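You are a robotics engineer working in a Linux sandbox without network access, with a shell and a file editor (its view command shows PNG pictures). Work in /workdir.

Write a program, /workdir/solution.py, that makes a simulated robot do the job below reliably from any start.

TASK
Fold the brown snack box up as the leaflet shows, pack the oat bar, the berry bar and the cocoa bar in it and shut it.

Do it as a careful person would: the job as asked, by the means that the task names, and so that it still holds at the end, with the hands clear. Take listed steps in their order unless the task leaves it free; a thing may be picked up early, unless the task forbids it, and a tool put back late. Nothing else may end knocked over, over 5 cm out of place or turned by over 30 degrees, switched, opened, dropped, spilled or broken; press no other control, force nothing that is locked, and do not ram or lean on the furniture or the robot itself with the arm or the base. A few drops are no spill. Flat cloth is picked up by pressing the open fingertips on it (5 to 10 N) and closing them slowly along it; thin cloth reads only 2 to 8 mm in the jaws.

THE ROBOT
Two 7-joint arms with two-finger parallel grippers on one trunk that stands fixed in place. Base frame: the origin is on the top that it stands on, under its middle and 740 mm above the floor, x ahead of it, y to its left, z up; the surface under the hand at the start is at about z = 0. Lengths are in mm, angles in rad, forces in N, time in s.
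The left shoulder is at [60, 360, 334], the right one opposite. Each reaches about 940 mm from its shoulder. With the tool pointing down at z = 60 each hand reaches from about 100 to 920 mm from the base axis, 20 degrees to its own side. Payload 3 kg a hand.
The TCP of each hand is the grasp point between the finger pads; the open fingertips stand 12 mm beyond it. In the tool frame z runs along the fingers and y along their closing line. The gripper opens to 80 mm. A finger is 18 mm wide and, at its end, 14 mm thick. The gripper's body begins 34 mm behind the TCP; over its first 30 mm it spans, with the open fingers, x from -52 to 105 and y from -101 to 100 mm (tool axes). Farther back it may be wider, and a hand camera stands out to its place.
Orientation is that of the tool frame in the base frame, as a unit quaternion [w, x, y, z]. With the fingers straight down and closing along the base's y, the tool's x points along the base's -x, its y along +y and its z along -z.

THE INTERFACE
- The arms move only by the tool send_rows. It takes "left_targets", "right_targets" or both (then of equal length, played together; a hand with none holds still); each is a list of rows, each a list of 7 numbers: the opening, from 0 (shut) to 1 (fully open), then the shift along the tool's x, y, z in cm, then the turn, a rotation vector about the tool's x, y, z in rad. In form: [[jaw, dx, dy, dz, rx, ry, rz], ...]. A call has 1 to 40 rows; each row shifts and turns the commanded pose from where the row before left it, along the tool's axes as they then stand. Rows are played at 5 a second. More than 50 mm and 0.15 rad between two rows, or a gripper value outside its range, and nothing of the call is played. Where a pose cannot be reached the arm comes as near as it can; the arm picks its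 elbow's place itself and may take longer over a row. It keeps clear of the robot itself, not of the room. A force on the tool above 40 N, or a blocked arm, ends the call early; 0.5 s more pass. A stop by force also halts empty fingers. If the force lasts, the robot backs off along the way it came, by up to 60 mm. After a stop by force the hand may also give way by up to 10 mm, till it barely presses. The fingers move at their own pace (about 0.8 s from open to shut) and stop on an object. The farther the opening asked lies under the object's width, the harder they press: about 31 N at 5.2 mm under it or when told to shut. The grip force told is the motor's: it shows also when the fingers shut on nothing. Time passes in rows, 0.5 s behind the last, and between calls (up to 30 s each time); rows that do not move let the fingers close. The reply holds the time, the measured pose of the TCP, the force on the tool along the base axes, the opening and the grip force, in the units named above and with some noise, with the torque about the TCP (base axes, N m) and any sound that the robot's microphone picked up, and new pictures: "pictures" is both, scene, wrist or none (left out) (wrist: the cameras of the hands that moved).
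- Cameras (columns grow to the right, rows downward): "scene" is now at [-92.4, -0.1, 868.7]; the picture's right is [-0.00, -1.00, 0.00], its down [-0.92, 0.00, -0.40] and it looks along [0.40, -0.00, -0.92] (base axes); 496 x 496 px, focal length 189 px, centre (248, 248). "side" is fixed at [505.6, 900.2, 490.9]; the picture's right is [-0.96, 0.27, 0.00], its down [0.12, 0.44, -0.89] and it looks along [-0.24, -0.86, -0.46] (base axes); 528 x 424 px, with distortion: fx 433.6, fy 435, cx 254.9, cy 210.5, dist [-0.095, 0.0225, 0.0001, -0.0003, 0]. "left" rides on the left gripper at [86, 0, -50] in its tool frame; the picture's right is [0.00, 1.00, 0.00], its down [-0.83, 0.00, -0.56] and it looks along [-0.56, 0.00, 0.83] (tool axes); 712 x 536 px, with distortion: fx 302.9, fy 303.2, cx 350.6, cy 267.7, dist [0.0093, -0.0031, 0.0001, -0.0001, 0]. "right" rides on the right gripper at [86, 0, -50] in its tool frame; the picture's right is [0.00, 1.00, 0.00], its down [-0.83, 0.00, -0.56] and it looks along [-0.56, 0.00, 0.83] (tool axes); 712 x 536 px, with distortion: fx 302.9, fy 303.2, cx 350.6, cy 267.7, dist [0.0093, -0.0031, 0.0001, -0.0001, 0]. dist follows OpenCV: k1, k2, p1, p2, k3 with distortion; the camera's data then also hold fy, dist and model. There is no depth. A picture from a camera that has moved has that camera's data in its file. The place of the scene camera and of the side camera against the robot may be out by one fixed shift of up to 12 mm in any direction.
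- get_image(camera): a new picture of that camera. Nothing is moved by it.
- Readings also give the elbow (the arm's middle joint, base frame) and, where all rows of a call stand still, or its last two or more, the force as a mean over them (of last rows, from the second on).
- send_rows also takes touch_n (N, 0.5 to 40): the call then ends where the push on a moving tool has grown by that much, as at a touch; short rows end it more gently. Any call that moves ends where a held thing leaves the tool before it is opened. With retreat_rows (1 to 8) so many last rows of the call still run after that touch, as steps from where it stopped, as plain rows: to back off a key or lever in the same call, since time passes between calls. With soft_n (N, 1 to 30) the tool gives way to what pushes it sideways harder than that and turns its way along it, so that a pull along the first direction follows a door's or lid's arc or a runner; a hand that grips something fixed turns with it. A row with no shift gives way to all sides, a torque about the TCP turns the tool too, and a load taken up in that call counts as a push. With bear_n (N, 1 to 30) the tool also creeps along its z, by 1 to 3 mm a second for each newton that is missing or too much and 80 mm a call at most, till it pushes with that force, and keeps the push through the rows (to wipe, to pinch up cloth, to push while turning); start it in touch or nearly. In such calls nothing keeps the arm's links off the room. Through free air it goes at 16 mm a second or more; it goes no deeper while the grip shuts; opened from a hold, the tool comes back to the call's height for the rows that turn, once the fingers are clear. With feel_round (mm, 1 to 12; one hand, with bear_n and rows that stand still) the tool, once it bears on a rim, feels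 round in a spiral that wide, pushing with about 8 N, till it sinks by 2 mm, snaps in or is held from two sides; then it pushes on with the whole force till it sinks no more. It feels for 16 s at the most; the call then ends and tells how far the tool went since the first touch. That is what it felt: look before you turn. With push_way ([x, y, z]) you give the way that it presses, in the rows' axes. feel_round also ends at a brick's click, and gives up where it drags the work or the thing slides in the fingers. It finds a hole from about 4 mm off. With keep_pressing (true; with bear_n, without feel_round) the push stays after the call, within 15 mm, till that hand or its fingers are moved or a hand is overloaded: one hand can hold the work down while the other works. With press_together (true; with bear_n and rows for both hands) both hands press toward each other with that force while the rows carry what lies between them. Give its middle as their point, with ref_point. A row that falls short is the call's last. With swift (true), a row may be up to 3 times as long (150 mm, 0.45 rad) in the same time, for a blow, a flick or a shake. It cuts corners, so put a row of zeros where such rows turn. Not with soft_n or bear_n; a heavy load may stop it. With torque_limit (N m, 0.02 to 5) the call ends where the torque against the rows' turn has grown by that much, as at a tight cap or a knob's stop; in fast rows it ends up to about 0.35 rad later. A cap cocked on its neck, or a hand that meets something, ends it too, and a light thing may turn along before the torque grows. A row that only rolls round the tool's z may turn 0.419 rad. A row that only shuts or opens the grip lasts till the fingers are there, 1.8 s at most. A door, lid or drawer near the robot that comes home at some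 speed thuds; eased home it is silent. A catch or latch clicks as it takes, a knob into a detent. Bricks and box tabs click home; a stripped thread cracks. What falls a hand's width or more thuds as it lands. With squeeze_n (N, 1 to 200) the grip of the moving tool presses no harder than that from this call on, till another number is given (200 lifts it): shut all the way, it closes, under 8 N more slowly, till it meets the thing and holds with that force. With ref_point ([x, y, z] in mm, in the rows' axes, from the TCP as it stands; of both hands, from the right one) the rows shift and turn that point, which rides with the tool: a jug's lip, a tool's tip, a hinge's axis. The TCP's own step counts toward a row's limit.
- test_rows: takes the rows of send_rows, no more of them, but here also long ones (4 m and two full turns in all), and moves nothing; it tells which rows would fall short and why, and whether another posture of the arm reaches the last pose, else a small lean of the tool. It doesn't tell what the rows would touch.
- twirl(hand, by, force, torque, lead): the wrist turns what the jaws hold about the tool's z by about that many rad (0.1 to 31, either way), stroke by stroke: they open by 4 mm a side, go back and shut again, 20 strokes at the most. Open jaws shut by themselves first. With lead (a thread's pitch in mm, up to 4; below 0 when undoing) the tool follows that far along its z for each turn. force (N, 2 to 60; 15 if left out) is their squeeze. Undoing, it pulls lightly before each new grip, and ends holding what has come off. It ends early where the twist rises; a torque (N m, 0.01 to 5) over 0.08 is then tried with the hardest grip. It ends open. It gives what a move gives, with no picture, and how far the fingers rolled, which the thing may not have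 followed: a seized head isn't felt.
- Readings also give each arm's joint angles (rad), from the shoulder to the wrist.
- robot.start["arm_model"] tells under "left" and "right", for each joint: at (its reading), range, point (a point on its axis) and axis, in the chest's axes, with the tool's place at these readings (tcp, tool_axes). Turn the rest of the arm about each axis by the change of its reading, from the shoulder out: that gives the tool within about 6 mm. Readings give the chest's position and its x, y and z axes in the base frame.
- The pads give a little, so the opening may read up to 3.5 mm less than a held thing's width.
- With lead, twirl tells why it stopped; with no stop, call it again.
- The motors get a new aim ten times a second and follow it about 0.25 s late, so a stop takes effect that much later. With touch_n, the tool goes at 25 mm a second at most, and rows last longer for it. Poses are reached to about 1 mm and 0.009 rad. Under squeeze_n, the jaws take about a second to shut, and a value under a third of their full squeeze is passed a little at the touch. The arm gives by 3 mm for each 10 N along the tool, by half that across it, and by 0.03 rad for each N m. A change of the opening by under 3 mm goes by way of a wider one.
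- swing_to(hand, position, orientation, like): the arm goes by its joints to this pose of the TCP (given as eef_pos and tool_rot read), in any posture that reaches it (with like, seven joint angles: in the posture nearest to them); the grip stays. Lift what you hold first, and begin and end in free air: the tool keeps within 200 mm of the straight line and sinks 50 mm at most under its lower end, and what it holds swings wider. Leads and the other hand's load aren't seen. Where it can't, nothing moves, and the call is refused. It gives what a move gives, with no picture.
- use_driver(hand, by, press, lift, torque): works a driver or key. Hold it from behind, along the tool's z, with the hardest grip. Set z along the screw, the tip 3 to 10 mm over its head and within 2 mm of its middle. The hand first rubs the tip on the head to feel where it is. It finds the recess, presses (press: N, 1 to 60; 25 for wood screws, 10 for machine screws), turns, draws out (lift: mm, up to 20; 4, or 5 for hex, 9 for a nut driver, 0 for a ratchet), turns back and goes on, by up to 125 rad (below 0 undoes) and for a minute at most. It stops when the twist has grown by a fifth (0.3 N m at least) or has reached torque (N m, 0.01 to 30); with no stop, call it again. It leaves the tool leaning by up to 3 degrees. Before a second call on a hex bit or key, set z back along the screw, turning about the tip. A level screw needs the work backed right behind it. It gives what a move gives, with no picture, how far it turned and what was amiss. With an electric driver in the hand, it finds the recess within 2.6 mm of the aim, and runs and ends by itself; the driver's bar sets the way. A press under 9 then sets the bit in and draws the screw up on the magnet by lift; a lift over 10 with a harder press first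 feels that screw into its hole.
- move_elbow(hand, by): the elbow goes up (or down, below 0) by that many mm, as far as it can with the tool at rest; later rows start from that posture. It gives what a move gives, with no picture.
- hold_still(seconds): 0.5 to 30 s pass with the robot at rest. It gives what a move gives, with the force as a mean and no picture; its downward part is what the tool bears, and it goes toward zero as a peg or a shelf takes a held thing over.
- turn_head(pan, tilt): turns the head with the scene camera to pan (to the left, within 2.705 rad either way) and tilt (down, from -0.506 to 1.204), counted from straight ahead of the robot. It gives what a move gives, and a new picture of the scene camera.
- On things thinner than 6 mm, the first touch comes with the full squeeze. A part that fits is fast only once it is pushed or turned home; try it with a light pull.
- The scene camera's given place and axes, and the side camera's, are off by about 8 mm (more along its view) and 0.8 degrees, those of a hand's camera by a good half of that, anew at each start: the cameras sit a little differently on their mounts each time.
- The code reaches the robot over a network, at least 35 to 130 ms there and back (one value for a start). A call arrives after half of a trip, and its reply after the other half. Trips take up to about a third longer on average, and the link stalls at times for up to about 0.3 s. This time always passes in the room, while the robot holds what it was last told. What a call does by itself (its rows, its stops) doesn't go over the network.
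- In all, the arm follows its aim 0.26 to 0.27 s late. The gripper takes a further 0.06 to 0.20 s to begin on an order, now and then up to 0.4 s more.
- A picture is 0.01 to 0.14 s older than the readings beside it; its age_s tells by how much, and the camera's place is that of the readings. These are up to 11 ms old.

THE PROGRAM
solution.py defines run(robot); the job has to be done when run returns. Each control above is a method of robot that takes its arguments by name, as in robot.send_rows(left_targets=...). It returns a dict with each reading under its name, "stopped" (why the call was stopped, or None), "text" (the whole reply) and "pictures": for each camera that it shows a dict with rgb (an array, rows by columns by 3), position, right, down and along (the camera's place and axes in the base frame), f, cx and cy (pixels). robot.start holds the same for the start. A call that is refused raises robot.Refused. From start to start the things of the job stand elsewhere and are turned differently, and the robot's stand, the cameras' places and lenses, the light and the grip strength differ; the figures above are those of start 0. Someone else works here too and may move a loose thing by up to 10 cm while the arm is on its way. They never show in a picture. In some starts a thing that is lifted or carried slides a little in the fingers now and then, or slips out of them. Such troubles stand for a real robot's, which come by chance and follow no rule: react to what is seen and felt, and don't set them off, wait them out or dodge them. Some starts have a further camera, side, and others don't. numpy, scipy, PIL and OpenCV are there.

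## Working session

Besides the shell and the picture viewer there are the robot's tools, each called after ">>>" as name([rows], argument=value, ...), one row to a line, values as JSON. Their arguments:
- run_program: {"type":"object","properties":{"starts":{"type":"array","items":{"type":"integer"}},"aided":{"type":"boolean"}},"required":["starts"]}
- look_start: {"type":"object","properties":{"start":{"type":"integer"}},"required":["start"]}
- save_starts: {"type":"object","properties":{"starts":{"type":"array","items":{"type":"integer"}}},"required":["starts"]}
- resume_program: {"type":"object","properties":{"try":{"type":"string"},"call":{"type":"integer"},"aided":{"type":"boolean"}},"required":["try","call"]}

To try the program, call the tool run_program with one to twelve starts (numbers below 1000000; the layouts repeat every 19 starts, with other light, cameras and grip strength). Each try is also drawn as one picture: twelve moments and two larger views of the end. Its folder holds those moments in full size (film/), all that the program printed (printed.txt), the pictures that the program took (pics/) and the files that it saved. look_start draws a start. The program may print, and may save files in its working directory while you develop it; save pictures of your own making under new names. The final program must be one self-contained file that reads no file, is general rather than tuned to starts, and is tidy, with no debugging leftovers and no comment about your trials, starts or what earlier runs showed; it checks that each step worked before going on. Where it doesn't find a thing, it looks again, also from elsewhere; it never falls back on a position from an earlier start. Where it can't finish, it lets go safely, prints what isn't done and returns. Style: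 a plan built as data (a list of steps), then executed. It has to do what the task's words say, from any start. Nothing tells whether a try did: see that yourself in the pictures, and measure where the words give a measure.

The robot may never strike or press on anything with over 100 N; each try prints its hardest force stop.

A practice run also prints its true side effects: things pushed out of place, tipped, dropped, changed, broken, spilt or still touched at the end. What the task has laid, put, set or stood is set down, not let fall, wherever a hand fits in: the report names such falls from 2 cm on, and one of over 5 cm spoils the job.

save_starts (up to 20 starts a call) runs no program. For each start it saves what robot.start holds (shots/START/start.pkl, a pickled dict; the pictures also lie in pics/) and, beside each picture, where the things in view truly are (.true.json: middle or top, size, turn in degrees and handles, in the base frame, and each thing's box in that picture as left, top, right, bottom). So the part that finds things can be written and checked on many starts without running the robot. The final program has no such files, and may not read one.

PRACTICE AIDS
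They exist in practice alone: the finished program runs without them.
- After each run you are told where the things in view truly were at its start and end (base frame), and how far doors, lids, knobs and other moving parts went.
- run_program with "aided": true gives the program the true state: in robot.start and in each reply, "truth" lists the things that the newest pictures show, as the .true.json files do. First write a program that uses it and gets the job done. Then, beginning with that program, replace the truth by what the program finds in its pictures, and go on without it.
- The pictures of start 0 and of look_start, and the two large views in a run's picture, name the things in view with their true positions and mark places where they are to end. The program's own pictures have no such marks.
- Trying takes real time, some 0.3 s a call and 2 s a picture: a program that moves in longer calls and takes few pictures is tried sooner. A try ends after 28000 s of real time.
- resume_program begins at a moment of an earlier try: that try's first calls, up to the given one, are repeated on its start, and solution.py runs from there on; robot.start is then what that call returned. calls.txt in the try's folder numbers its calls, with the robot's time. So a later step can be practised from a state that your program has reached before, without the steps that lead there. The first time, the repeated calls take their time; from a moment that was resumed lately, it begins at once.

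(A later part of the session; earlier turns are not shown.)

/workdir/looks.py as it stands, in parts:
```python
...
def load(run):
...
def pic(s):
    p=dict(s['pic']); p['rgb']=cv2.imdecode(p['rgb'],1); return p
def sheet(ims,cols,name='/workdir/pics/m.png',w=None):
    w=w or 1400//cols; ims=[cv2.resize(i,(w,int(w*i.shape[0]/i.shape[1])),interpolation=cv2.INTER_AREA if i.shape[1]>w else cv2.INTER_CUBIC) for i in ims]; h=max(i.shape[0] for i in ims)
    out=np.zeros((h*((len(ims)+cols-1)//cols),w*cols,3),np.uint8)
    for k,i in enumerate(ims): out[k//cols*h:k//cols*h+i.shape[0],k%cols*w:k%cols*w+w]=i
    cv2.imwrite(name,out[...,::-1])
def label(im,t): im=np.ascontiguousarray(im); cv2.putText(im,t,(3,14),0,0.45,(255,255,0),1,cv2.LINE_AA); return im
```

>>> run_program(starts=[88,89,90,91,92,93,94,95,96,97,98,101], aided=true)

```text
start 88: the program ran to its end; ended at 1121 s after 713 calls; force stops 1, the hardest at 40 N; side effects: none; picture: runs/111_start88/film.png
truly, at the start (base frame, mm): brown snack box middle [181.0, -109.0, 2.0], turned 155.0 degrees; oat bar middle [337.0, 218.0, 10.0], turned -174.0 degrees; brown snack box inside top [181.0, -110.0, 3.0], turned 155.0 degrees; berry bar middle [489.0, 379.0, 10.0], turned 145.0 degrees; cocoa bar middle [534.0, -484.0, 10.0], turned 95.0 degrees; leaflet middle [493.0, -141.0, 133.0], turned -95.0 degrees; battery pack middle [500.0, 220.0, 13.0], turned -168.0 degrees; charging chart middle [761.0, -100.0, 133.0], turned 90.0 degrees; brown snack box left side middle [282.0, -155.0, 2.0], turned to 0.0 degrees (shut 90.0, open 0.0); battery pack middle [960.0, 210.0, 28.0], turned 90.0 degrees; brown snack box left back ear middle [234.0, -259.0, 2.0], turned to 0.0 degrees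 (shut 90.0, open 0.0); brown snack box left front ear middle [330.0, -48.0, 2.0], turned to -0.0 degrees (shut 90.0, open 0.0); battery pack middle [960.0, 100.0, 28.0], turned 90.0 degrees; battery pack middle [960.0, -410.0, 28.0], turned 90.0 degrees
truly, at the end (base frame, mm): brown snack box middle [277.0, 41.0, 2.0], turned -179.0 degrees; oat bar middle [278.0, -23.0, 13.0], turned -179.0 degrees; brown snack box inside top [277.0, 39.0, 3.0], turned -179.0 degrees; berry bar middle [278.0, 15.0, 13.0], turned -179.0 degrees; cocoa bar middle [275.0, 78.0, 13.0], turned -180.0 degrees; leaflet middle [496.0, -142.0, 133.0], turned -94.0 degrees
truly, parts that move: brown snack box left side turns from 90 (shut) to 0 (open) degrees: 0 at the start, 0 to 139.4 on the way, 89.8 at the end; brown snack box left back ear turns from 90 (shut) to 0 (open) degrees: 0 at the start, -10.2 to 156.7 on the way, 89.4 at the end; brown snack box left front ear turns from 90 (shut) to 0 (open) degrees: -0 at the start, -10.2 to 155.8 on the way, 89.6 at the end; brown snack box left lid wing turns from 90 (shut) to 0 (open) degrees: 0 at the start, 0 to 160.2 on the way, 94.6 at the end; brown snack box lid turns from 90 (shut) to 0 (open) degrees: 0 at the start, -1.9 to 91.9 on the way, 91.9 at the end; brown snack box back wall turns from 90 (shut) to 0 (open) degrees: -0 at the start, -0.2 to 90.5 on the way, 87.2 at the end; brown snack box front wall turns from 90 (shut) to 0 (open) degrees: -0 at the start, -0 to 90.6 on the way, 89.4 at the end; brown snack box wall top turns from 90 (shut) to 0 (open) degrees: -0 at the start, -0.3 to 97.4 on the way, 86.9 at the end
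   ! 317 12 raise_front: the left hand was stopped: stopped in row 1 (right hand): the force on the tool passed its limit at 40 N (the 
   ! 370 13 roll_over: forced
end 712 1121 s; real 1443 cpu 91 (276.0,40.9,0.5) side+=87 side-=89 fe+=82 fe-=86 be+=88 be-=84 front=87 top=76 inner=87 back=86 lid=88 flap=65 wing+=92 wing-=90

start 89: the program ran to its end; ended at 1172 s after 714 calls; force stops 0; side effects: none; picture: runs/111_start89/film.png
truly, at the start (base frame, mm): brown snack box middle [48.0, -175.0, 2.0], turned 160.0 degrees; oat bar middle [362.0, 394.0, 10.0], turned 178.0 degrees; brown snack box inside top [47.0, -176.0, 3.0], turned 160.0 degrees; berry bar middle [344.0, 257.0, 10.0], turned 106.0 degrees; cocoa bar middle [466.0, -472.0, 10.0], turned -109.0 degrees; leaflet middle [383.0, -141.0, 133.0], turned -97.0 degrees; charging chart middle [711.0, -100.0, 133.0], turned 90.0 degrees; battery pack middle [450.0, 220.0, 13.0], turned -168.0 degrees; battery pack middle [910.0, 100.0, 28.0], turned 90.0 degrees; brown snack box left side middle [151.0, -213.0, 2.0], turned to 0.0 degrees (shut 90.0, open 0.0); brown snack box left back ear middle [111.0, -321.0, 2.0], turned to 0.0 degrees (shut 90.0, open 0.0); brown snack box left front ear middle [192.0, -103.0, 2.0], turned to -0.0 degrees (shut 90.0, open 0.0); battery pack middle [910.0, 210.0, 28.0], turned 90.0 degrees
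truly, at the end (base frame, mm): brown snack box middle [159.0, 39.0, 2.0], turned 180.0 degrees; oat bar middle [157.0, -26.0, 13.0], turned 180.0 degrees; brown snack box inside top [159.0, 37.0, 3.0], turned 180.0 degrees; berry bar middle [157.0, 12.0, 13.0], turned 1.0 degrees; cocoa bar middle [156.0, 74.0, 13.0], turned 0.0 degrees; leaflet middle [383.0, -143.0, 133.0], turned -97.0 degrees
truly, parts that move: brown snack box left side turns from 90 (shut) to 0 (open) degrees: 0 at the start, 0 to 139.3 on the way, 89.3 at the end; brown snack box left back ear turns from 90 (shut) to 0 (open) degrees: 0 at the start, -9.9 to 156.6 on the way, 89.4 at the end; brown snack box left front ear turns from 90 (shut) to 0 (open) degrees: -0 at the start, -9.9 to 155.3 on the way, 89.6 at the end; brown snack box wall top turns from 90 (shut) to 0 (open) degrees: -0 at the start, -0.3 to 97.3 on the way, 86.1 at the end; brown snack box inner wall turns from 90 (shut) to 0 (open) degrees: 0 at the start, 0 to 106.9 on the way, 93 at the end; brown snack box front wall turns from 90 (shut) to 0 (open) degrees: -0 at the start, -0 to 90.6 on the way, 89.4 at the end; brown snack box back wall turns from 90 (shut) to 0 (open) degrees: -0 at the start, -0.5 to 90.5 on the way, 87.3 at the end; brown snack box right front ear turns from 90 (shut) to 0 (open) degrees: -0 at the start, -9.1 to 156.4 on the way, 89.6 at the end
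   ! 320 13 roll_over: forced
   ! 552 18 pack oat: the oat bar is hard to reach
   ! 619 20 pack cocoa: the cocoa bar is not in the fingers
end 714 1172 s; real 1519 cpu 93 (157.9,38.3,0.0) side+=88 side-=89 fe+=82 fe-=82 be+=85 be-=84 front=87 top=74 inner=89 back=87 lid=86 flap=66 wing+=91 wing-=89

start 90: the program ran to its end; ended at 1208 s after 746 calls; force stops 1, the hardest at 40 N; side effects: none; picture: runs/111_start90/film.png
truly, at the start (base frame, mm): brown snack box middle [56.0, 173.0, 2.0], turned 179.0 degrees; oat bar middle [236.0, 418.0, 10.0], turned 35.0 degrees; brown snack box inside top [56.0, 171.0, 3.0], turned 179.0 degrees; berry bar middle [380.0, 563.0, 10.0], turned -178.0 degrees; cocoa bar middle [337.0, -258.0, 10.0], turned -166.0 degrees; leaflet middle [434.0, 100.0, 133.0], turned -92.0 degrees; charging chart middle [711.0, 100.0, 133.0], turned 90.0 degrees; battery pack middle [450.0, 420.0, 13.0], turned -168.0 degrees; brown snack box left front ear middle [169.0, 288.0, 2.0], turned to -0.0 degrees (shut 90.0, open 0.0); brown snack box inner wall middle [60.0, 342.0, 2.0], turned to 0.0 degrees (shut 90.0, open 0.0); brown snack box front wall middle [59.0, 288.0, 2.0], turned to -0.0 degrees (shut 90.0, open 0.0); brown snack box left side middle [167.0, 171.0, 2.0], turned to 0.0 degrees (shut 90.0, open 0.0)
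truly, at the end (base frame, mm): brown snack box middle [226.0, 45.0, 2.0], turned 180.0 degrees; oat bar middle [225.0, -19.0, 13.0], turned 0.0 degrees; brown snack box inside top [226.0, 44.0, 3.0], turned 180.0 degrees; berry bar middle [228.0, 19.0, 13.0], turned -180.0 degrees; battery pack middle [450.0, 420.0, 13.0], turned -168.0 degrees
truly, parts that move: brown snack box left front ear turns from 90 (shut) to 0 (open) degrees: -0 at the start, -11.1 to 158.5 on the way, 89.6 at the end; brown snack box inner wall turns from 90 (shut) to 0 (open) degrees: 0 at the start, 0 to 108.7 on the way, 93.9 at the end; brown snack box front wall turns from 90 (shut) to 0 (open) degrees: -0 at the start, -0.1 to 90.6 on the way, 89.4 at the end; brown snack box left side turns from 90 (shut) to 0 (open) degrees: 0 at the start, 0 to 139.8 on the way, 89.3 at the end; brown snack box left back ear turns from 90 (shut) to 0 (open) degrees: 0 at the start, -11 to 153.1 on the way, 89.4 at the end; brown snack box left lid wing turns from 90 (shut) to 0 (open) degrees: 0 at the start, -0.1 to 155.8 on the way, 91.9 at the end; brown snack box back wall turns from 90 (shut) to 0 (open) degrees: -0 at the start, -0.1 to 90.5 on the way, 87.3 at the end; brown snack box lid turns from 90 (shut) to 0 (open) degrees: 0 at the start, -2.1 to 93.2 on the way, 93.2 at the end
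   ! 164 7 fold_side side-: the right hand was stopped: stopped in row 5 (right hand): the force on the tool passed its limit at 40 N (the
   ! 354 13 roll_over: forced
   ! 380 13 roll_over: the right hand was stopped: stopped in row 1 (left hand): the held thing left the tool; the commanded pose is 
end 746 1208 s; real 1580 cpu 100 (224.3,43.3,-0.0) side+=87 side-=90 fe+=84 fe-=81 be+=83 be-=84 front=86 top=76 inner=88 back=88 lid=86 flap=65 wing+=92 wing-=85

start 91: the program ran to its end; ended at 1215 s after 747 calls; force stops 1, the hardest at 40 N; side effects: none; picture: runs/111_start91/film.png
truly, at the start (base frame, mm): brown snack box middle [100.0, 163.0, 2.0], turned -172.0 degrees; oat bar middle [273.0, 382.0, 10.0], turned 169.0 degrees; brown snack box inside top [100.0, 161.0, 3.0], turned -172.0 degrees; berry bar middle [458.0, 561.0, 10.0], turned 162.0 degrees; cocoa bar middle [313.0, -249.0, 10.0], turned 32.0 degrees; charging chart middle [711.0, 100.0, 133.0], turned 90.0 degrees; leaflet middle [430.0, 77.0, 133.0], turned -93.0 degrees; battery pack middle [450.0, 420.0, 13.0], turned -168.0 degrees; brown snack box left front ear middle [192.0, 294.0, 2.0], turned to -0.0 degrees (shut 90.0, open 0.0)
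truly, at the end (base frame, mm): brown snack box middle [221.0, 46.0, 2.0], turned 180.0 degrees; oat bar middle [219.0, -18.0, 13.0], turned 180.0 degrees; brown snack box inside top [221.0, 44.0, 3.0], turned 180.0 degrees; berry bar middle [218.0, 19.0, 13.0], turned 0.0 degrees; cocoa bar middle [220.0, 82.0, 13.0], turned -179.0 degrees; battery pack middle [450.0, 420.0, 13.0], turned -168.0 degrees
truly, parts that move: brown snack box left front ear turns from 90 (shut) to 0 (open) degrees: -0 at the start, -11.6 to 154.4 on the way, 89.6 at the end; brown snack box left back ear turns from 90 (shut) to 0 (open) degrees: 0 at the start, -11.6 to 157.1 on the way, 89.4 at the end; brown snack box left lid wing turns from 90 (shut) to 0 (open) degrees: 0 at the start, 0 to 158.2 on the way, 93.4 at the end; brown snack box left side turns from 90 (shut) to 0 (open) degrees: 0 at the start, 0 to 140.1 on the way, 89.2 at the end; brown snack box back wall turns from 90 (shut) to 0 (open) degrees: -0 at the start, -0.1 to 90.5 on the way, 87.3 at the end; brown snack box lid turns from 90 (shut) to 0 (open) degrees: 0 at the start, -1.9 to 92.4 on the way, 92.4 at the end; brown snack box right back ear turns from 90 (shut) to 0 (open) degrees: 0 at the start, -41.2 to 155.8 on the way, 89.4 at the end; brown snack box right lid wing turns from 90 (shut) to 0 (open) degrees: 0 at the start, 0 to 154.5 on the way, 91.4 at the end
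   ! 391 13 roll_over: forced
end 747 1215 s; real 1576 cpu 104 (219.2,44.9,-0.1) side+=88 side-=89 fe+=86 fe-=82 be+=89 be-=85 front=87 top=71 inner=85 back=87 lid=86 flap=66 wing+=91 wing-=91

start 92: the program ran to its end; ended at 546 s after 412 calls; force stops 0; side effects: none; picture: runs/111_start92/film.png
truly, at the start (base frame, mm): brown snack box middle [43.0, 179.0, 2.0], turned 160.0 degrees; oat bar middle [280.0, 367.0, 10.0], turned 89.0 degrees; brown snack box inside top [43.0, 178.0, 3.0], turned 160.0 degrees; berry bar middle [333.0, 580.0, 10.0], turned -128.0 degrees; cocoa bar middle [455.0, -292.0, 10.0], turned -162.0 degrees; battery pack middle [450.0, 420.0, 13.0], turned -168.0 degrees; charging chart middle [711.0, 100.0, 133.0], turned 90.0 degrees; leaflet middle [366.0, 21.0, 133.0], turned -87.0 degrees; brown snack box left front ear middle [187.0, 251.0, 2.0], turned to -0.0 degrees (shut 90.0, open 0.0); brown snack box inner wall middle [102.0, 337.0, 2.0], turned to 0.0 degrees (shut 90.0, open 0.0)
truly, at the end (base frame, mm): brown snack box middle [43.0, 179.0, 2.0], turned 160.0 degrees; oat bar middle [280.0, 367.0, 10.0], turned 89.0 degrees; brown snack box inside top [43.0, 178.0, 3.0], turned 160.0 degrees; berry bar middle [333.0, 580.0, 10.0], turned -128.0 degrees; cocoa bar middle [455.0, -292.0, 10.0], turned -162.0 degrees; brown snack box left front ear middle [187.0, 251.0, 2.0], turned to -0.0 degrees (shut 90.0, open 0.0); battery pack middle [450.0, 420.0, 13.0], turned -168.0 degrees; brown snack box inner wall middle [102.0, 337.0, 2.0], turned to 0.0 degrees (shut 90.0, open 0.0); brown snack box wall top middle [93.0, 313.0, 2.0], turned to -0.0 degrees (shut 90.0, open 0.0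); brown snack box front wall middle [84.0, 287.0, 2.0], turned to -0.0 degrees (shut 90.0, open 0.0); brown snack box left side middle [146.0, 141.0, 2.0], turned to 0.0 degrees (shut 90.0, open 0.0); brown snack box right side middle [-60.0, 218.0, 2.0], turned to 0.0 degrees (shut 90.0, open 0.0); brown snack box left back ear middle [106.0, 34.0, 2.0], turned to 0.0 degrees (shut 90.0, open 0.0); leaflet middle [515.0, 22.0, 133.0], turned -90.0 degrees; brown snack box back wall middle [3.0, 71.0, 2.0], turned to -0.0 degrees (shut 90.0, open 0.0)
truly, parts that move: brown snack box left front ear turns from 90 (shut) to 0 (open) degrees: -0 at the start, -0 to -0 on the way, -0 at the end; brown snack box inner wall turns from 90 (shut) to 0 (open) degrees: 0 at the start, 0 to 0 on the way, 0 at the end; brown snack box left side turns from 90 (shut) to 0 (open) degrees: 0 at the start, 0 to 0 on the way, 0 at the end; brown snack box left back ear turns from 90 (shut) to 0 (open) degrees: 0 at the start, 0 to 0 on the way, 0 at the end; brown snack box left lid wing turns from 90 (shut) to 0 (open) degrees: 0 at the start, 0 to 0 on the way, 0 at the end; brown snack box back wall turns from 90 (shut) to 0 (open) degrees: -0 at the start, -0 to -0 on the way, -0 at the end; brown snack box front wall turns from 90 (shut) to 0 (open) degrees: -0 at the start, -0 to -0 on the way, -0 at the end; brown snack box right side turns from 90 (shut) to 0 (open) degrees: 0 at the start, 0 to 0 on the way, 0 at the end
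   ! 88 3 clear_bar oat: the oat bar is not where it was
   ! 132 3 clear_bar oat: the oat bar is not where it was
   ! 176 3 clear_bar oat: the oat bar is not where it was
   ! 220 3 clear_bar oat: the oat bar is not where it was
   ! 264 3 clear_bar oat: the oat bar is not where it was
   ! 308 3 clear_bar oat: the oat bar is not where it was
   ! 352 3 clear_bar oat: the oat bar is not where it was
   ! 396 3 clear_bar oat: the oat bar is not where it was
FAILED 3 take the oat bar out of the way the oat bar is not where it was
end 396 546 s; real 786 cpu 83 (42.1,179.6,-20.3)

start 93: the program ran to its end; ended at 1258 s after 784 calls; force stops 2, the hardest at 40 N; side effects: none; picture: runs/111_start93/film.png
truly, at the start (base frame, mm): brown snack box middle [126.0, -176.0, 2.0], turned -156.0 degrees; oat bar middle [363.0, 330.0, 10.0], turned -176.0 degrees; brown snack box inside top [126.0, -178.0, 3.0], turned -156.0 degrees; berry bar middle [510.0, 294.0, 10.0], turned 3.0 degrees; cocoa bar middle [325.0, -330.0, 13.0], turned 108.0 degrees; leaflet middle [503.0, -212.0, 133.0], turned -86.0 degrees; battery pack middle [500.0, 170.0, 13.0], turned -168.0 degrees; brown snack box left lid wing middle [311.0, -344.0, 2.0], turned to -0.0 degrees (shut 90.0, open 0.0); charging chart middle [761.0, -150.0, 133.0], turned 90.0 degrees; brown snack box left back ear middle [273.0, -236.0, 2.0], turned to 0.0 degrees (shut 90.0, open 0.0); brown snack box lid flap middle [261.0, -478.0, 2.0], turned to 0.0 degrees (shut 90.0, open 0.0); brown snack box lid middle [218.0, -382.0, 2.0], turned to 0.0 degrees (shut 90.0, open 0.0)
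truly, at the end (base frame, mm): brown snack box middle [289.0, 44.0, 2.0], turned 180.0 degrees; oat bar middle [287.0, -22.0, 13.0], turned 180.0 degrees; brown snack box inside top [289.0, 42.0, 3.0], turned 180.0 degrees; berry bar middle [287.0, 17.0, 13.0], turned 0.0 degrees; cocoa bar middle [287.0, 78.0, 13.0], turned -180.0 degrees; leaflet middle [505.0, -211.0, 133.0], turned -86.0 degrees
truly, parts that move: brown snack box left lid wing turns from 90 (shut) to 0 (open) degrees: -0 at the start, -0 to 155.5 on the way, 91.8 at the end; brown snack box left back ear turns from 90 (shut) to 0 (open) degrees: 0 at the start, -11.3 to 157 on the way, 89.4 at the end; brown snack box lid flap turns from 90 (shut) to 0 (open) degrees: 0 at the start, 0 to 107.8 on the way, 86.5 at the end; brown snack box lid turns from 90 (shut) to 0 (open) degrees: 0 at the start, -1.9 to 93.1 on the way, 93.1 at the end; brown snack box back wall turns from 90 (shut) to 0 (open) degrees: -0 at the start, -0.1 to 90.5 on the way, 87.3 at the end; brown snack box right lid wing turns from 90 (shut) to 0 (open) degrees: 0 at the start, 0 to 153.5 on the way, 90.6 at the end; brown snack box left side turns from 90 (shut) to 0 (open) degrees: 0 at the start, 0 to 139.9 on the way, 89.7 at the end; brown snack box left front ear turns from 90 (shut) to 0 (open) degrees: 0 at the start, -11.3 to 156.8 on the way, 89.6 at the end
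   ! 415 13 roll_over: forced
   ! 635 18 pack oat: the left hand was stopped: stopped in row 4 (left hand): the held thing left the tool; the commanded pose is n
end 784 1258 s; real 1657 cpu 107 (287.3,42.3,-0.1) side+=88 side-=89 fe+=82 fe-=81 be+=85 be-=84 front=86 top=73 inner=88 back=87 lid=87 flap=65 wing+=89 wing-=90

start 94: the program ran to its end; ended at 1092 s after 701 calls; force stops 1, the hardest at 40 N; side effects: none; picture: runs/111_start94/film.png
truly, at the start (base frame, mm): brown snack box middle [229.0, -226.0, 2.0], turned -170.0 degrees; oat bar middle [322.0, 287.0, 10.0], turned -15.0 degrees; brown snack box inside top [230.0, -227.0, 3.0], turned -170.0 degrees; berry bar middle [162.0, 143.0, 10.0], turned -146.0 degrees; cocoa bar middle [504.0, -467.0, 10.0], turned -179.0 degrees; leaflet middle [514.0, -160.0, 133.0], turned -90.0 degrees; brown snack box left back ear middle [358.0, -320.0, 2.0], turned to 0.0 degrees (shut 90.0, open 0.0); battery pack middle [500.0, 170.0, 13.0], turned -168.0 degrees; brown snack box left lid wing middle [368.0, -433.0, 2.0], turned to 0.0 degrees (shut 90.0, open 0.0); brown snack box left side middle [338.0, -207.0, 2.0], turned to 0.0 degrees (shut 90.0, open 0.0); brown snack box left front ear middle [317.0, -91.0, 2.0], turned to -0.0 degrees (shut 90.0, open 0.0); brown snack box back wall middle [249.0, -339.0, 2.0], turned to -0.0 degrees (shut 90.0, open 0.0); brown snack box lid middle [268.0, -448.0, 2.0], turned to 0.0 degrees (shut 90.0, open 0.0); charging chart middle [761.0, -150.0, 133.0], turned 90.0 degrees; brown snack box inner wall middle [200.0, -60.0, 2.0], turned to 0.0 degrees (shut 90.0, open 0.0); brown snack box wall top middle [205.0, -86.0, 2.0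], turned to -0.0 degrees (shut 90.0, open 0.0)
truly, at the end (base frame, mm): brown snack box middle [314.0, 44.0, 2.0], turned 180.0 degrees; brown snack box inside top [314.0, 42.0, 3.0], turned 180.0 degrees; berry bar middle [312.0, 15.0, 13.0], turned -180.0 degrees; cocoa bar middle [315.0, 81.0, 13.0], turned -180.0 degrees; leaflet middle [516.0, -160.0, 133.0], turned -91.0 degrees
truly, parts that move: brown snack box left back ear turns from 90 (shut) to 0 (open) degrees: 0 at the start, -12 to 157.5 on the way, 89.4 at the end; brown snack box left lid wing turns from 90 (shut) to 0 (open) degrees: 0 at the start, 0 to 157.1 on the way, 92.7 at the end; brown snack box left side turns from 90 (shut) to 0 (open) degrees: 0 at the start, 0 to 140.2 on the way, 89.8 at the end; brown snack box left front ear turns from 90 (shut) to 0 (open) degrees: -0 at the start, -12 to 157.9 on the way, 89.6 at the end; brown snack box back wall turns from 90 (shut) to 0 (open) degrees: -0 at the start, -0.4 to 90.5 on the way, 87.3 at the end; brown snack box lid turns from 90 (shut) to 0 (open) degrees: 0 at the start, -2 to 92.5 on the way, 92.5 at the end; brown snack box inner wall turns from 90 (shut) to 0 (open) degrees: 0 at the start, -0.2 to 110.4 on the way, 94.7 at the end; brown snack box wall top turns from 90 (shut) to 0 (open) degrees: -0 at the start, -0.5 to 97.2 on the way, 84.4 at the end
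   ! 357 13 roll_over: forced
   ! 634 20 pack cocoa: the cocoa bar is hard to reach
end 701 1092 s; real 1444 cpu 95 (313.7,44.3,0.2) side+=88 side-=90 fe+=88 fe-=88 be+=88 be-=85 front=87 top=73 inner=85 back=88 lid=85 flap=62 wing+=91 wing-=90

start 95: the program ran to its end; ended at 1258 s after 742 calls; force stops 0; side effects: none; picture: runs/111_start95/film.png
truly, at the start (base frame, mm): brown snack box middle [191.0, -192.0, 2.0], turned 169.0 degrees; oat bar middle [277.0, 389.0, 10.0], turned 148.0 degrees; brown snack box inside top [191.0, -194.0, 3.0], turned 169.0 degrees; berry bar middle [452.0, 433.0, 10.0], turned 47.0 degrees; cocoa bar middle [421.0, -520.0, 10.0], turned -11.0 degrees; leaflet middle [461.0, -100.0, 133.0], turned -82.0 degrees; battery pack middle [500.0, 270.0, 13.0], turned -168.0 degrees; brown snack box left side middle [299.0, -213.0, 2.0], turned to 0.0 degrees (shut 90.0, open 0.0); charging chart middle [761.0, -50.0, 133.0], turned 90.0 degrees; brown snack box left back ear middle [277.0, -326.0, 2.0], turned to 0.0 degrees (shut 90.0, open 0.0); brown snack box left front ear middle [322.0, -98.0, 2.0], turned to -0.0 degrees (shut 90.0, open 0.0); brown snack box left lid wing middle [245.0, -436.0, 2.0], turned to 0.0 degrees (shut 90.0, open 0.0); battery pack middle [960.0, 150.0, 28.0], turned 90.0 degrees; battery pack middle [960.0, 260.0, 28.0], turned 90.0 degrees; brown snack box back wall middle [169.0, -305.0, 2.0], turned to -0.0 degrees (shut 90.0, open 0.0); brown snack box front wall middle [214.0, -79.0, 2.0], turned to -0.0 degrees (shut 90.0, open 0.0)
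truly, at the end (base frame, mm): brown snack box middle [232.0, 38.0, 2.0], turned -180.0 degrees; oat bar middle [233.0, -25.0, 13.0], turned -180.0 degrees; brown snack box inside top [232.0, 36.0, 3.0], turned -180.0 degrees; berry bar middle [232.0, 11.0, 13.0], turned 0.0 degrees; cocoa bar middle [234.0, 72.0, 13.0], turned 0.0 degrees; leaflet middle [464.0, -107.0, 133.0], turned -82.0 degrees
truly, parts that move: brown snack box left side turns from 90 (shut) to 0 (open) degrees: 0 at the start, 0 to 140.5 on the way, 89.7 at the end; brown snack box left back ear turns from 90 (shut) to 0 (open) degrees: 0 at the start, -12.4 to 156 on the way, 89.4 at the end; brown snack box left front ear turns from 90 (shut) to 0 (open) degrees: -0 at the start, -12.4 to 158.5 on the way, 89.6 at the end; brown snack box left lid wing turns from 90 (shut) to 0 (open) degrees: 0 at the start, 0 to 161.7 on the way, 95.7 at the end; brown snack box back wall turns from 90 (shut) to 0 (open) degrees: -0 at the start, -0.2 to 90.5 on the way, 87.4 at the end; brown snack box front wall turns from 90 (shut) to 0 (open) degrees: -0 at the start, -0.1 to 90.6 on the way, 89.4 at the end; brown snack box lid turns from 90 (shut) to 0 (open) degrees: 0 at the start, -1.8 to 93.2 on the way, 93.2 at the end; brown snack box lid flap turns from 90 (shut) to 0 (open) degrees: 0 at the start, 0 to 106.1 on the way, 86.4 at the end
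   ! 338 13 roll_over: forced
   ! 647 20 pack cocoa: the right hand was stopped: stopped in row 8 (right hand): the held thing left the tool; the commanded pose is
end 742 1258 s; real 1589 cpu 96 (231.3,36.3,0.1) side+=88 side-=89 fe+=87 fe-=82 be+=88 be-=87 front=87 top=75 inner=88 back=87 lid=87 flap=65 wing+=94 wing-=91

start 96: the program ran to its end; ended at 1207 s after 749 calls; force stops 2, the hardest at 40 N; side effects: none; picture: runs/111_start96/film.png
truly, at the start (base frame, mm): brown snack box middle [40.0, 192.0, 2.0], turned -179.0 degrees; oat bar middle [264.0, 520.0, 10.0], turned 141.0 degrees; brown snack box inside top [40.0, 191.0, 3.0], turned -179.0 degrees; berry bar middle [388.0, 612.0, 10.0], turned 80.0 degrees; cocoa bar middle [271.0, -205.0, 10.0], turned 15.0 degrees; leaflet middle [402.0, 109.0, 133.0], turned -86.0 degrees; battery pack middle [450.0, 420.0, 13.0], turned -168.0 degrees; charging chart middle [711.0, 100.0, 133.0], turned 90.0 degrees; brown snack box left front ear middle [148.0, 312.0, 2.0], turned to -0.0 degrees (shut 90.0, open 0.0)
truly, at the end (base frame, mm): brown snack box middle [183.0, 40.0, 2.0], turned -180.0 degrees; oat bar middle [184.0, -22.0, 13.0], turned 1.0 degrees; brown snack box inside top [183.0, 38.0, 3.0], turned -180.0 degrees; berry bar middle [183.0, 16.0, 13.0], turned 1.0 degrees; battery pack middle [450.0, 420.0, 13.0], turned -168.0 degrees
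truly, parts that move: brown snack box left front ear turns from 90 (shut) to 0 (open) degrees: -0 at the start, -10.5 to 154.2 on the way, 89.6 at the end; brown snack box left back ear turns from 90 (shut) to 0 (open) degrees: 0 at the start, -10.4 to 156.6 on the way, 89.4 at the end; brown snack box left side turns from 90 (shut) to 0 (open) degrees: 0 at the start, 0 to 139.5 on the way, 89.3 at the end; brown snack box left lid wing turns from 90 (shut) to 0 (open) degrees: 0 at the start, -0.1 to 159.7 on the way, 94.3 at the end; brown snack box back wall turns from 90 (shut) to 0 (open) degrees: -0 at the start, -0.6 to 90.5 on the way, 87.3 at the end; brown snack box lid turns from 90 (shut) to 0 (open) degrees: 0 at the start, -1.8 to 92.4 on the way, 92.4 at the end; brown snack box lid flap turns from 90 (shut) to 0 (open) degrees: 0 at the start, 0 to 108.5 on the way, 87.1 at the end; brown snack box right lid wing turns from 90 (shut) to 0 (open) degrees: 0 at the start, 0 to 155.1 on the way, 91.1 at the end
   ! 184 8 fold_ear front ear-: the left hand was stopped: stopped in row 19 (right hand): the force on the tool passed its limit at 40 N (the
   ! 354 13 roll_over: forced
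   ! 583 18 pack oat: the oat bar is hard to reach
   ! 655 20 pack cocoa: the right hand was stopped: stopped in row 9 (right hand): the held thing left the tool; the commanded pose is
end 748 1207 s; real 1583 cpu 100 (182.7,40.2,0.4) side+=87 side-=88 fe+=82 fe-=82 be+=87 be-=84 front=87 top=71 inner=88 back=86 lid=86 flap=67 wing+=93 wing-=91

start 97: the program ran to its end; ended at 1353 s after 819 calls; force stops 0; side effects: none; picture: runs/111_start97/film.png
truly, at the start (base frame, mm): brown snack box middle [191.0, -168.0, 2.0], turned 161.0 degrees; oat bar middle [339.0, 349.0, 10.0], turned -95.0 degrees; brown snack box inside top [190.0, -169.0, 3.0], turned 161.0 degrees; berry bar middle [497.0, 340.0, 10.0], turned 172.0 degrees; cocoa bar middle [483.0, -441.0, 10.0], turned -13.0 degrees; charging chart middle [761.0, -150.0, 133.0], turned 90.0 degrees; leaflet middle [477.0, -139.0, 133.0], turned -93.0 degrees; battery pack middle [500.0, 170.0, 13.0], turned -168.0 degrees; brown snack box left side middle [295.0, -203.0, 2.0], turned to 0.0 degrees (shut 90.0, open 0.0); battery pack middle [960.0, -460.0, 28.0], turned 90.0 degrees; brown snack box left front ear middle [333.0, -92.0, 2.0], turned to -0.0 degrees (shut 90.0, open 0.0); brown snack box left back ear middle [258.0, -312.0, 2.0], turned to 0.0 degrees (shut 90.0, open 0.0)
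truly, at the end (base frame, mm): brown snack box middle [265.0, 40.0, 2.0], turned -179.0 degrees; oat bar middle [268.0, -25.0, 13.0], turned -179.0 degrees; brown snack box inside top [265.0, 38.0, 3.0], turned -179.0 degrees; berry bar middle [266.0, 13.0, 13.0], turned -179.0 degrees; cocoa bar middle [267.0, 74.0, 13.0], turned 1.0 degrees; leaflet middle [479.0, -139.0, 133.0], turned -93.0 degrees
truly, parts that move: brown snack box left side turns from 90 (shut) to 0 (open) degrees: 0 at the start, 0 to 140 on the way, 89.7 at the end; brown snack box left front ear turns from 90 (shut) to 0 (open) degrees: -0 at the start, -11.4 to 157 on the way, 89.6 at the end; brown snack box left back ear turns from 90 (shut) to 0 (open) degrees: 0 at the start, -11.4 to 156.3 on the way, 89.4 at the end; brown snack box left lid wing turns from 90 (shut) to 0 (open) degrees: 0 at the start, 0 to 157.9 on the way, 93.4 at the end; brown snack box back wall turns from 90 (shut) to 0 (open) degrees: -0 at the start, -0.2 to 90.5 on the way, 87.2 at the end; brown snack box lid turns from 90 (shut) to 0 (open) degrees: 0 at the start, -1.8 to 91.8 on the way, 91.7 at the end; brown snack box front wall turns from 90 (shut) to 0 (open) degrees: -0 at the start, -0.2 to 90.6 on the way, 89.4 at the end; brown snack box wall top turns from 90 (shut) to 0 (open) degrees: -0 at the start, -0.3 to 97.3 on the way, 85.3 at the end
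   ! 57 3 clear_bar oat: the oat bar is not where it was
   ! 117 3 clear_bar oat: the oat bar is still in the way
   ! 124 3 clear_bar oat: the right hand was stopped: stopped in row 3 (right hand): the held thing left the tool; the commanded pose is
   ! 456 13 roll_over: forced
   ! 783 21 shut: the box is not where it was
end 818 1353 s; real 1711 cpu 125 (264.1,39.3,0.8) side+=88 side-=89 fe+=82 fe-=83 be+=86 be-=87 front=87 top=76 inner=87 back=87 lid=88 flap=65 wing+=93 wing-=90

start 98: the program ran to its end; ended at 1221 s after 748 calls; force stops 1, the hardest at 40 N; side effects: none; picture: runs/111_start98/film.png
truly, at the start (base frame, mm): brown snack box middle [163.0, 128.0, 2.0], turned 167.0 degrees; oat bar middle [401.0, 259.0, 10.0], turned -98.0 degrees; brown snack box inside top [162.0, 126.0, 3.0], turned 167.0 degrees; berry bar middle [277.0, 475.0, 10.0], turned -148.0 degrees; cocoa bar middle [487.0, -386.0, 10.0], turned -80.0 degrees; leaflet middle [473.0, -60.0, 133.0], turned -96.0 degrees; battery pack middle [500.0, 370.0, 13.0], turned -168.0 degrees; charging chart middle [761.0, 50.0, 133.0], turned 90.0 degrees; brown snack box left side middle [270.0, 104.0, 2.0], turned to 0.0 degrees (shut 90.0, open 0.0); brown snack box left back ear middle [245.0, -8.0, 2.0], turned to 0.0 degrees (shut 90.0, open 0.0); brown snack box left front ear middle [296.0, 218.0, 2.0], turned to -0.0 degrees (shut 90.0, open 0.0); brown snack box left lid wing middle [210.0, -117.0, 2.0], turned to 0.0 degrees (shut 90.0, open 0.0)
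truly, at the end (base frame, mm): brown snack box middle [253.0, 38.0, 2.0], turned -179.0 degrees; oat bar middle [251.0, -25.0, 13.0], turned 1.0 degrees; brown snack box inside top [253.0, 37.0, 3.0], turned -179.0 degrees; berry bar middle [255.0, 13.0, 13.0], turned 1.0 degrees; cocoa bar middle [252.0, 74.0, 13.0], turned 0.0 degrees; leaflet middle [473.0, -62.0, 133.0], turned -96.0 degrees
truly, parts that move: brown snack box left side turns from 90 (shut) to 0 (open) degrees: 0 at the start, 0 to 138.9 on the way, 89.3 at the end; brown snack box left back ear turns from 90 (shut) to 0 (open) degrees: 0 at the start, -9.1 to 157.9 on the way, 89.4 at the end; brown snack box left front ear turns from 90 (shut) to 0 (open) degrees: -0 at the start, -9.1 to 153.9 on the way, 89.6 at the end; brown snack box left lid wing turns from 90 (shut) to 0 (open) degrees: 0 at the start, 0 to 156.6 on the way, 92.3 at the end; brown snack box lid turns from 90 (shut) to 0 (open) degrees: 0 at the start, -1.9 to 92.5 on the way, 92.5 at the end; brown snack box back wall turns from 90 (shut) to 0 (open) degrees: -0 at the start, -0.2 to 90.5 on the way, 87.3 at the end; brown snack box right lid wing turns from 90 (shut) to 0 (open) degrees: 0 at the start, 0 to 151.3 on the way, 89.4 at the end; brown snack box right back ear turns from 90 (shut) to 0 (open) degrees: 0 at the start, -40.3 to 154.7 on the way, 89.4 at the end
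   ! 168 8 fold_ear front ear-: the left hand was stopped: stopped in row 13 (right hand): the force on the tool passed its limit at 40 N (the
   ! 353 13 roll_over: forced
   ! 439 15 fold_on_lid flap: the box is not where it was
   ! 626 19 pack berry: the berry bar is hard to reach
end 748 1221 s; real 1550 cpu 97 (251.0,38.7,0.5) side+=86 side-=90 fe+=82 fe-=82 be+=87 be-=84 front=87 top=75 inner=86 back=86 lid=87 flap=65 wing+=91 wing-=89

start 101: the program ran to its end; ended at 1229 s after 725 calls; force stops 1, the hardest at 40 N; side effects: none; picture: runs/111_start101/film.png
truly, at the start (base frame, mm): brown snack box middle [120.0, -201.0, 2.0], turned -176.0 degrees; oat bar middle [157.0, 238.0, 10.0], turned -24.0 degrees; brown snack box inside top [120.0, -203.0, 3.0], turned -176.0 degrees; berry bar middle [320.0, 275.0, 10.0], turned -8.0 degrees; cocoa bar middle [426.0, -661.0, 10.0], turned -60.0 degrees; charging chart middle [711.0, -200.0, 133.0], turned 90.0 degrees; leaflet middle [388.0, -236.0, 133.0], turned -83.0 degrees; brown snack box left lid wing middle [237.0, -421.0, 2.0], turned to 0.0 degrees (shut 90.0, open 0.0); brown snack box lid flap middle [144.0, -531.0, 2.0], turned to 0.0 degrees (shut 90.0, open 0.0); battery pack middle [450.0, 120.0, 13.0], turned -168.0 degrees; brown snack box lid middle [137.0, -426.0, 2.0], turned to 0.0 degrees (shut 90.0, open 0.0); brown snack box left back ear middle [238.0, -307.0, 2.0], turned to 0.0 degrees (shut 90.0, open 0.0)
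truly, at the end (base frame, mm): brown snack box middle [159.0, 39.0, 2.0], turned -180.0 degrees; oat bar middle [160.0, -24.0, 13.0], turned -180.0 degrees; brown snack box inside top [159.0, 37.0, 3.0], turned -180.0 degrees; berry bar middle [158.0, 14.0, 13.0], turned -180.0 degrees; leaflet middle [384.0, -236.0, 133.0], turned -83.0 degrees; espresso lid middle [166.0, 731.0, 7.0], turned -59.0 degrees
truly, parts that move: brown snack box left lid wing turns from 90 (shut) to 0 (open) degrees: 0 at the start, 0 to 158.5 on the way, 93.8 at the end; brown snack box lid flap turns from 90 (shut) to 0 (open) degrees: 0 at the start, 0 to 107.4 on the way, 88.1 at the end; brown snack box lid turns from 90 (shut) to 0 (open) degrees: 0 at the start, -1.9 to 91.1 on the way, 91.1 at the end; brown snack box left back ear turns from 90 (shut) to 0 (open) degrees: 0 at the start, -8.6 to 157.1 on the way, 89.4 at the end; brown snack box left side turns from 90 (shut) to 0 (open) degrees: 0 at the start, 0 to 138.7 on the way, 89.1 at the end; brown snack box back wall turns from 90 (shut) to 0 (open) degrees: -0 at the start, -0.3 to 90.5 on the way, 87.2 at the end; brown snack box left front ear turns from 90 (shut) to 0 (open) degrees: -0 at the start, -8.7 to 155 on the way, 89.6 at the end; brown snack box front wall turns from 90 (shut) to 0 (open) degrees: -0 at the start, -0.1 to 90.6 on the way, 89.4 at the end
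   ! 197 8 fold_ear front ear-: the left hand was stopped: stopped in row 18 (right hand): the force on the tool passed its limit at 40 N (the
   ! 371 13 roll_over: forced
end 722 1229 s; real 1548 cpu 96 (158.6,38.6,0.4) side+=88 side-=88 fe+=82 fe-=82 be+=88 be-=84 front=87 top=76 inner=89 back=86 lid=87 flap=65 wing+=93 wing-=91
```

```bash
cd /workdir; awk '/STEP 3/,/TROUBLE/' runs/111_start92/log.txt | grep -v -E "send_|swing " | cut -c1-200 | head -40; echo; awk '/STEP 3/,/STEP 4/' runs/111_start97/log.txt | grep -v -E "swing " | cut -c1-200 | head -90; cat lv.sh tbar.py
```

```text
  50   72.2 == STEP 3 clear_bar oat real 148 cpu 13
  50   72.2    find_bar [17, 18, 19] oat [279.3 367.5   0.   88.7] err [0.5 0.7 0. ] -0.3  4.5s
  50   72.2    find_bar [17, 18, 19] berry [331.8 580.3   0.   52.5] err [ 0.5 -1.1  0. ] 0.5  3.7s
  50   72.2    find_bar [17, 18, 19] cocoa [ 454.4 -292.2    0.    18.1] err [0.6 0.  0. ] 0.1  2.9s
  84  125.8    begin 7 r[279,367,0,269,18] ot7
  85  127.8   REFUSED swing_to it found no way there; nothing moved
  86  130.7   REFUSED swing_to it found no way there; nothing moved
  88  132.7    find_bar [38] oat None   0.2s
  88  132.7 !! TROUBLE the oat bar is not where it was

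  54   78.5 == STEP 3 clear_bar oat real 147 cpu 15
  54   78.5    find_bar [19, 20, 21] oat [339. 351.   0.  85.] err [-2.  -0.2  0. ] 0.0  1.8s
  54   78.5    find_bar [19, 20, 21] berry [496.3 339.7   0.  171.7] err [0.6 0.4 0. ] -0.3  2.2s
  54   78.5    find_bar [19, 20, 21] cocoa [ 481.3 -442.2    0.   166.6] err [-1.4 -1.5  0. ] -0.4  3.5s
  54   78.5    begin 32 r[339,351,0,265,0]
  55   93.1      send_ r [ 200.4 -153.7  369.8] F [0. 0. 0.] w 51.9
  57   97.1    find_bar [22] oat [289.8 388.2   0.   85.2] err [3.6 2.1 0. ] 0.2  1.6s
  57   97.1 !! TROUBLE the oat bar is not where it was
  61  101.6    find_bar [23, 24, 25] oat [281.9 397.6   0.   85.5] err [-1.6 -0.2  0. ] 0.5  1.9s
  66  111.7      send_ r [ 199.9 -153.7  370.3] F [0.2 0.2 0.2] w 80.2
  97  154.2    begin 7 l[282,398,0,86,36] jo7 ta11
  98  155.4      send_ l [-140.1  689.8  380.2] F [-0.3  0.1 -0.7] w 52.0
 100  158.7    find_bar [44] oat [281.6 398.5   0.   85.5] err [-2.4 -0.6  0. ] 0.5  0.5s
 101  160.2      send_ l [-95.5 565.8  62.7] F [-0.1 -0.  -0.5] w 52.0
 102  162.5      send_ l [-95.7 565.7  24.5] F [-0.  -0.5  0. ] w 52.0 touch_n=4
 103  164.3      send_ l [-95.7 565.6  24.4] F [ 0.2 -0.5 -0.4] w 35.9 squeeze_n=16
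 104  165.6      send_ l [-96.2 564.9  66.8] F [ 0.2 -0.3 -0.7] w 35.9
 109  172.8      send_ l [ 31.3 188.5  46.9] F [-0.7  0.7 -1.2] w 35.9
 110  174.5      send_ l [ 30.  188.3  27.7] F [-0.6  0.1 -0.3] w 35.9 touch_n=3
 111  176.1      send_ l [ 30.  188.3  27.6] F [-0.6 -0.1  0.2] w 47.5 squeeze_n=200
 112  177.1      send_ l [ 29.9 188.7  85.5] F [-0.3 -0.2 -0.5] w 47.5
 117  181.3    find_bar [45, 46, 47] oat [277.4   1.    3.    0.1] err [-0.4  0.   0. ] 0.1  1.2s
 117  181.3 !! TROUBLE the oat bar is still in the way
 117  181.3    find_bar [45, 46, 47] oat [277.4   1.    3.    0.1] err [-0.4  0.   0. ] 0.1  2.0s
 117  181.3    begin 64 r[277,1,3,0,0]
 118  188.5      send_ r [ 200.3 -153.8  369.8] F [-0.4 -0.4 -0.6] w 52.0
 120  192.1    find_bar [48] oat [277.9   0.9   3.   -0.2] err [-0.9  0.1  0. ] -0.2  0.3s
 121  193.4      send_ r [ 27.9 187.6  62.9] F [-0.1 -0.4  0.9] w 52.0
 122  195.7      send_ r [ 27.  186.9  22.6] F [-0.8 -0.7  0.3] w 52.0 touch_n=4
 123  197.3      send_ r [ 27.  186.9  22.6] F [-0.1 -1.1  0.5] w 35.8 squeeze_n=16
 124  199.3      send_ r [ 29.6 188.2  68.2] F [ 0.3 -0.1  0.4] w 5.7 stopped in row 3 (right hand): the held thing left the tool; the commanded pose is now the measured one
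 124  199.3 !! TROUBLE the right hand was stopped: stopped in row 3 (right hand): the held thing left the tool; the commanded pose is now the measured one
 125  200.7      send_ r [ 29.8 188.1  68.1] F [-0.5 -0.1  0.8] w 46.8 squeeze_n=200
 126  201.6      send_ r [ 29.7 188.   84.2] F [-0.2 -0.9 -0.6] w 46.8
 130  205.2    find_bar [49, 50, 51] oat [278.9   0.3   3.   -1. ] err [ 0.1 -0.3  0. ] 0.0  1.4s
 130  205.2    begin 62 r[279,0,3,-1,0]
 131  211.2      send_ r [ 200.2 -154.   370.2] F [-0.5 -0.5 -0.3] w 52.4
 133  214.7    find_bar [52] oat [279.4   0.3   3.   -1.4] err [-0.4 -0.3  0. ] -0.4  0.3s
 134  216.1      send_ r [ 29.9 188.9  61.9] F [-0.3  0.5  0.9] w 52.4
 135  218.3      send_ r [ 29.  188.5  20.3] F [ 0.5 -0.6  0.3] w 52.4 touch_n=4
 136  220.0      send_ r [ 29.  188.5  20.3] F [ 1.4  1.3 -0.5] w 35.8 squeeze_n=16
 137  221.2      send_ r [ 31.5 188.2  68.4] F [-0.7  0.1 -1.3] w 35.8
 139  224.2      TIGHT {'joints': 5} [0.42, 0.03, -0.03, 3.01, 0.03, 0.1, -2.09]
 144  231.3      send_ r [ 274.4 -337.4   42.2] F [ 0.8  0.4 -0.1] w 35.7
 145  233.2      send_ r [ 274.2 -337.4   19.4] F [0.4 1.  0.6] w 35.7 touch_n=3
 146  234.2      send_ r [ 274.1 -337.6   18.3] F [-0.4 -1.  -0.3] w 47.3 squeeze_n=200
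 147  235.2      send_ r [ 270.5 -337.5   84. ] F [-0.2  0.3  0. ] w 47.3
 151  239.0    find_bar [53, 54, 55] oat [ 336.5 -577.9    0.    90. ] err [-1.9  1.5  0. ] 0.0  1.0s
 151  239.0 == STEP 4 clear_bar berry real 380 cpu 47
# lv.sh RUN FROM TO : compact log between call numbers
awk -v a=$2 -v b=$3 '$1>=a && $1<=b' runs/$1/log.txt | grep -v "swing off" | sed -E 's/side\+=[0-9]+ side-=[0-9]+ //; s/stopped in row/STOP/; s/\(the readings.*//; s/the force on the tool//; s/send_ //; s/ +/ /g; s/front ear/fe/g; s/back ear/be/g' | cut -c1-${4:-200}
from ev import *
for run in sys.argv[1:]:
    r=Rec(run); r.cal(); out=[]
    for c in r.calls:
        if c['fn']!='find_bar': continue
        r.know(c); name=c['args'][0]; t=time.time(); p=r.eyes.find_thing(r.views(c['ids']),name)
        if name not in c['truth']['bars']: continue
        T=Place(*c['truth']['bars'][name][0]); tilt=c['truth']['bars'][name][1]
        def err(p): return None if p is None else np.round([*((vec(*p[:3])-T[:3])@rot(Z,T.yaw))[:2],wrap(p[3]-T.yaw,180)],1)
        a,b=err(c['out']),err(p)
        if (a is None)!=(b is None) or (a is not None and (np.abs(a-b).max()>1.5 or np.abs(b).max()>6)) or tilt>20: print(run,c['n'],name,len(c['ids']),tilt,a,b,flush=True)
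        out.append(time.time()-t)
    print(run,len(out),'%.1f'%max(out))
```

```bash
cd /workdir && awk '$1>=78 && $1<=96' runs/111_start92/log.txt | cut -c1-250; python - <<'E'
from looks import *
s,c=load('111_start92')
sheet([label(pic(s[i])['rgb'],str(i)) for i in (17,18,38,39)],2)
print({k:v for k,v in s[38]['readings'].items() if 'right' in k})
E
```

```text
  78  121.0      swing l [177.9 140.8 319.9] F [0.4 0.9 0.7] w 79.8
  81  124.6      swing l [101.6 411.5 380.4] F [0.  0.2 0.1] w 79.8
  82  125.8      swing r [ 351.8 -327.4  319.6] F [ 0.5 -0.5  0.9] w 80.0
  84  125.8    begin 7 r[279,367,0,269,18] ot7
  85  127.8      send_ r [ 352.1 -327.6  319.5] F [-0.6 -0.4  0.1] w 52.1
  85  127.8   REFUSED swing_to it found no way there; nothing moved
  86  130.7      swing r [255.1 166.8 241. ] F [-0.3  0.3  0. ] w 52.1
  86  130.7   REFUSED swing_to it found no way there; nothing moved
  87  132.7      send_ r [157.  260.6  91.5] F [-1.3 -0.2  0.6] w 52.1
  88  132.7    find_bar [38] oat None   0.2s
  88  132.7 !! TROUBLE the oat bar is not where it was
  89  134.8      swing r [253.9 168.2 241.2] F [ 0.3 -0.2 -0.1] w 52.1
  90  137.8      swing r [ 463.5 -423.   369.6] F [-0.2 -0.6  0.3] w 52.1
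  93  137.8    find_bar [39, 40, 41] oat [279.4 366.9   0.   88.6] err [-0.1  0.6  0. ] -0.4  2.2s
  94  142.0      swing l [236.9 333.7 319.1] F [-0.3 -0.3  0.8] w 79.8
{'right_eef_pos': [279.8, 369.5, 91.5], 'right_tool_rot': [0.112, -0.688, 0.708, 0.11], 'right_contact_force': [-1.3, 0.3, 0.6], 'right_wrist_torque': [-0.02, 0.01, 0.02], 'right_width': 52.1, 'right_finger_force': 0.1, 'right_joint angles': [1.042, 0.867, 0.269, 1.531, -0.208, 0.473, -0.183], 'right_elbow': [190.4, -94.5, 478.3], "right joints allow a turn about the tool's z of": [0.0, -3.84]}
```

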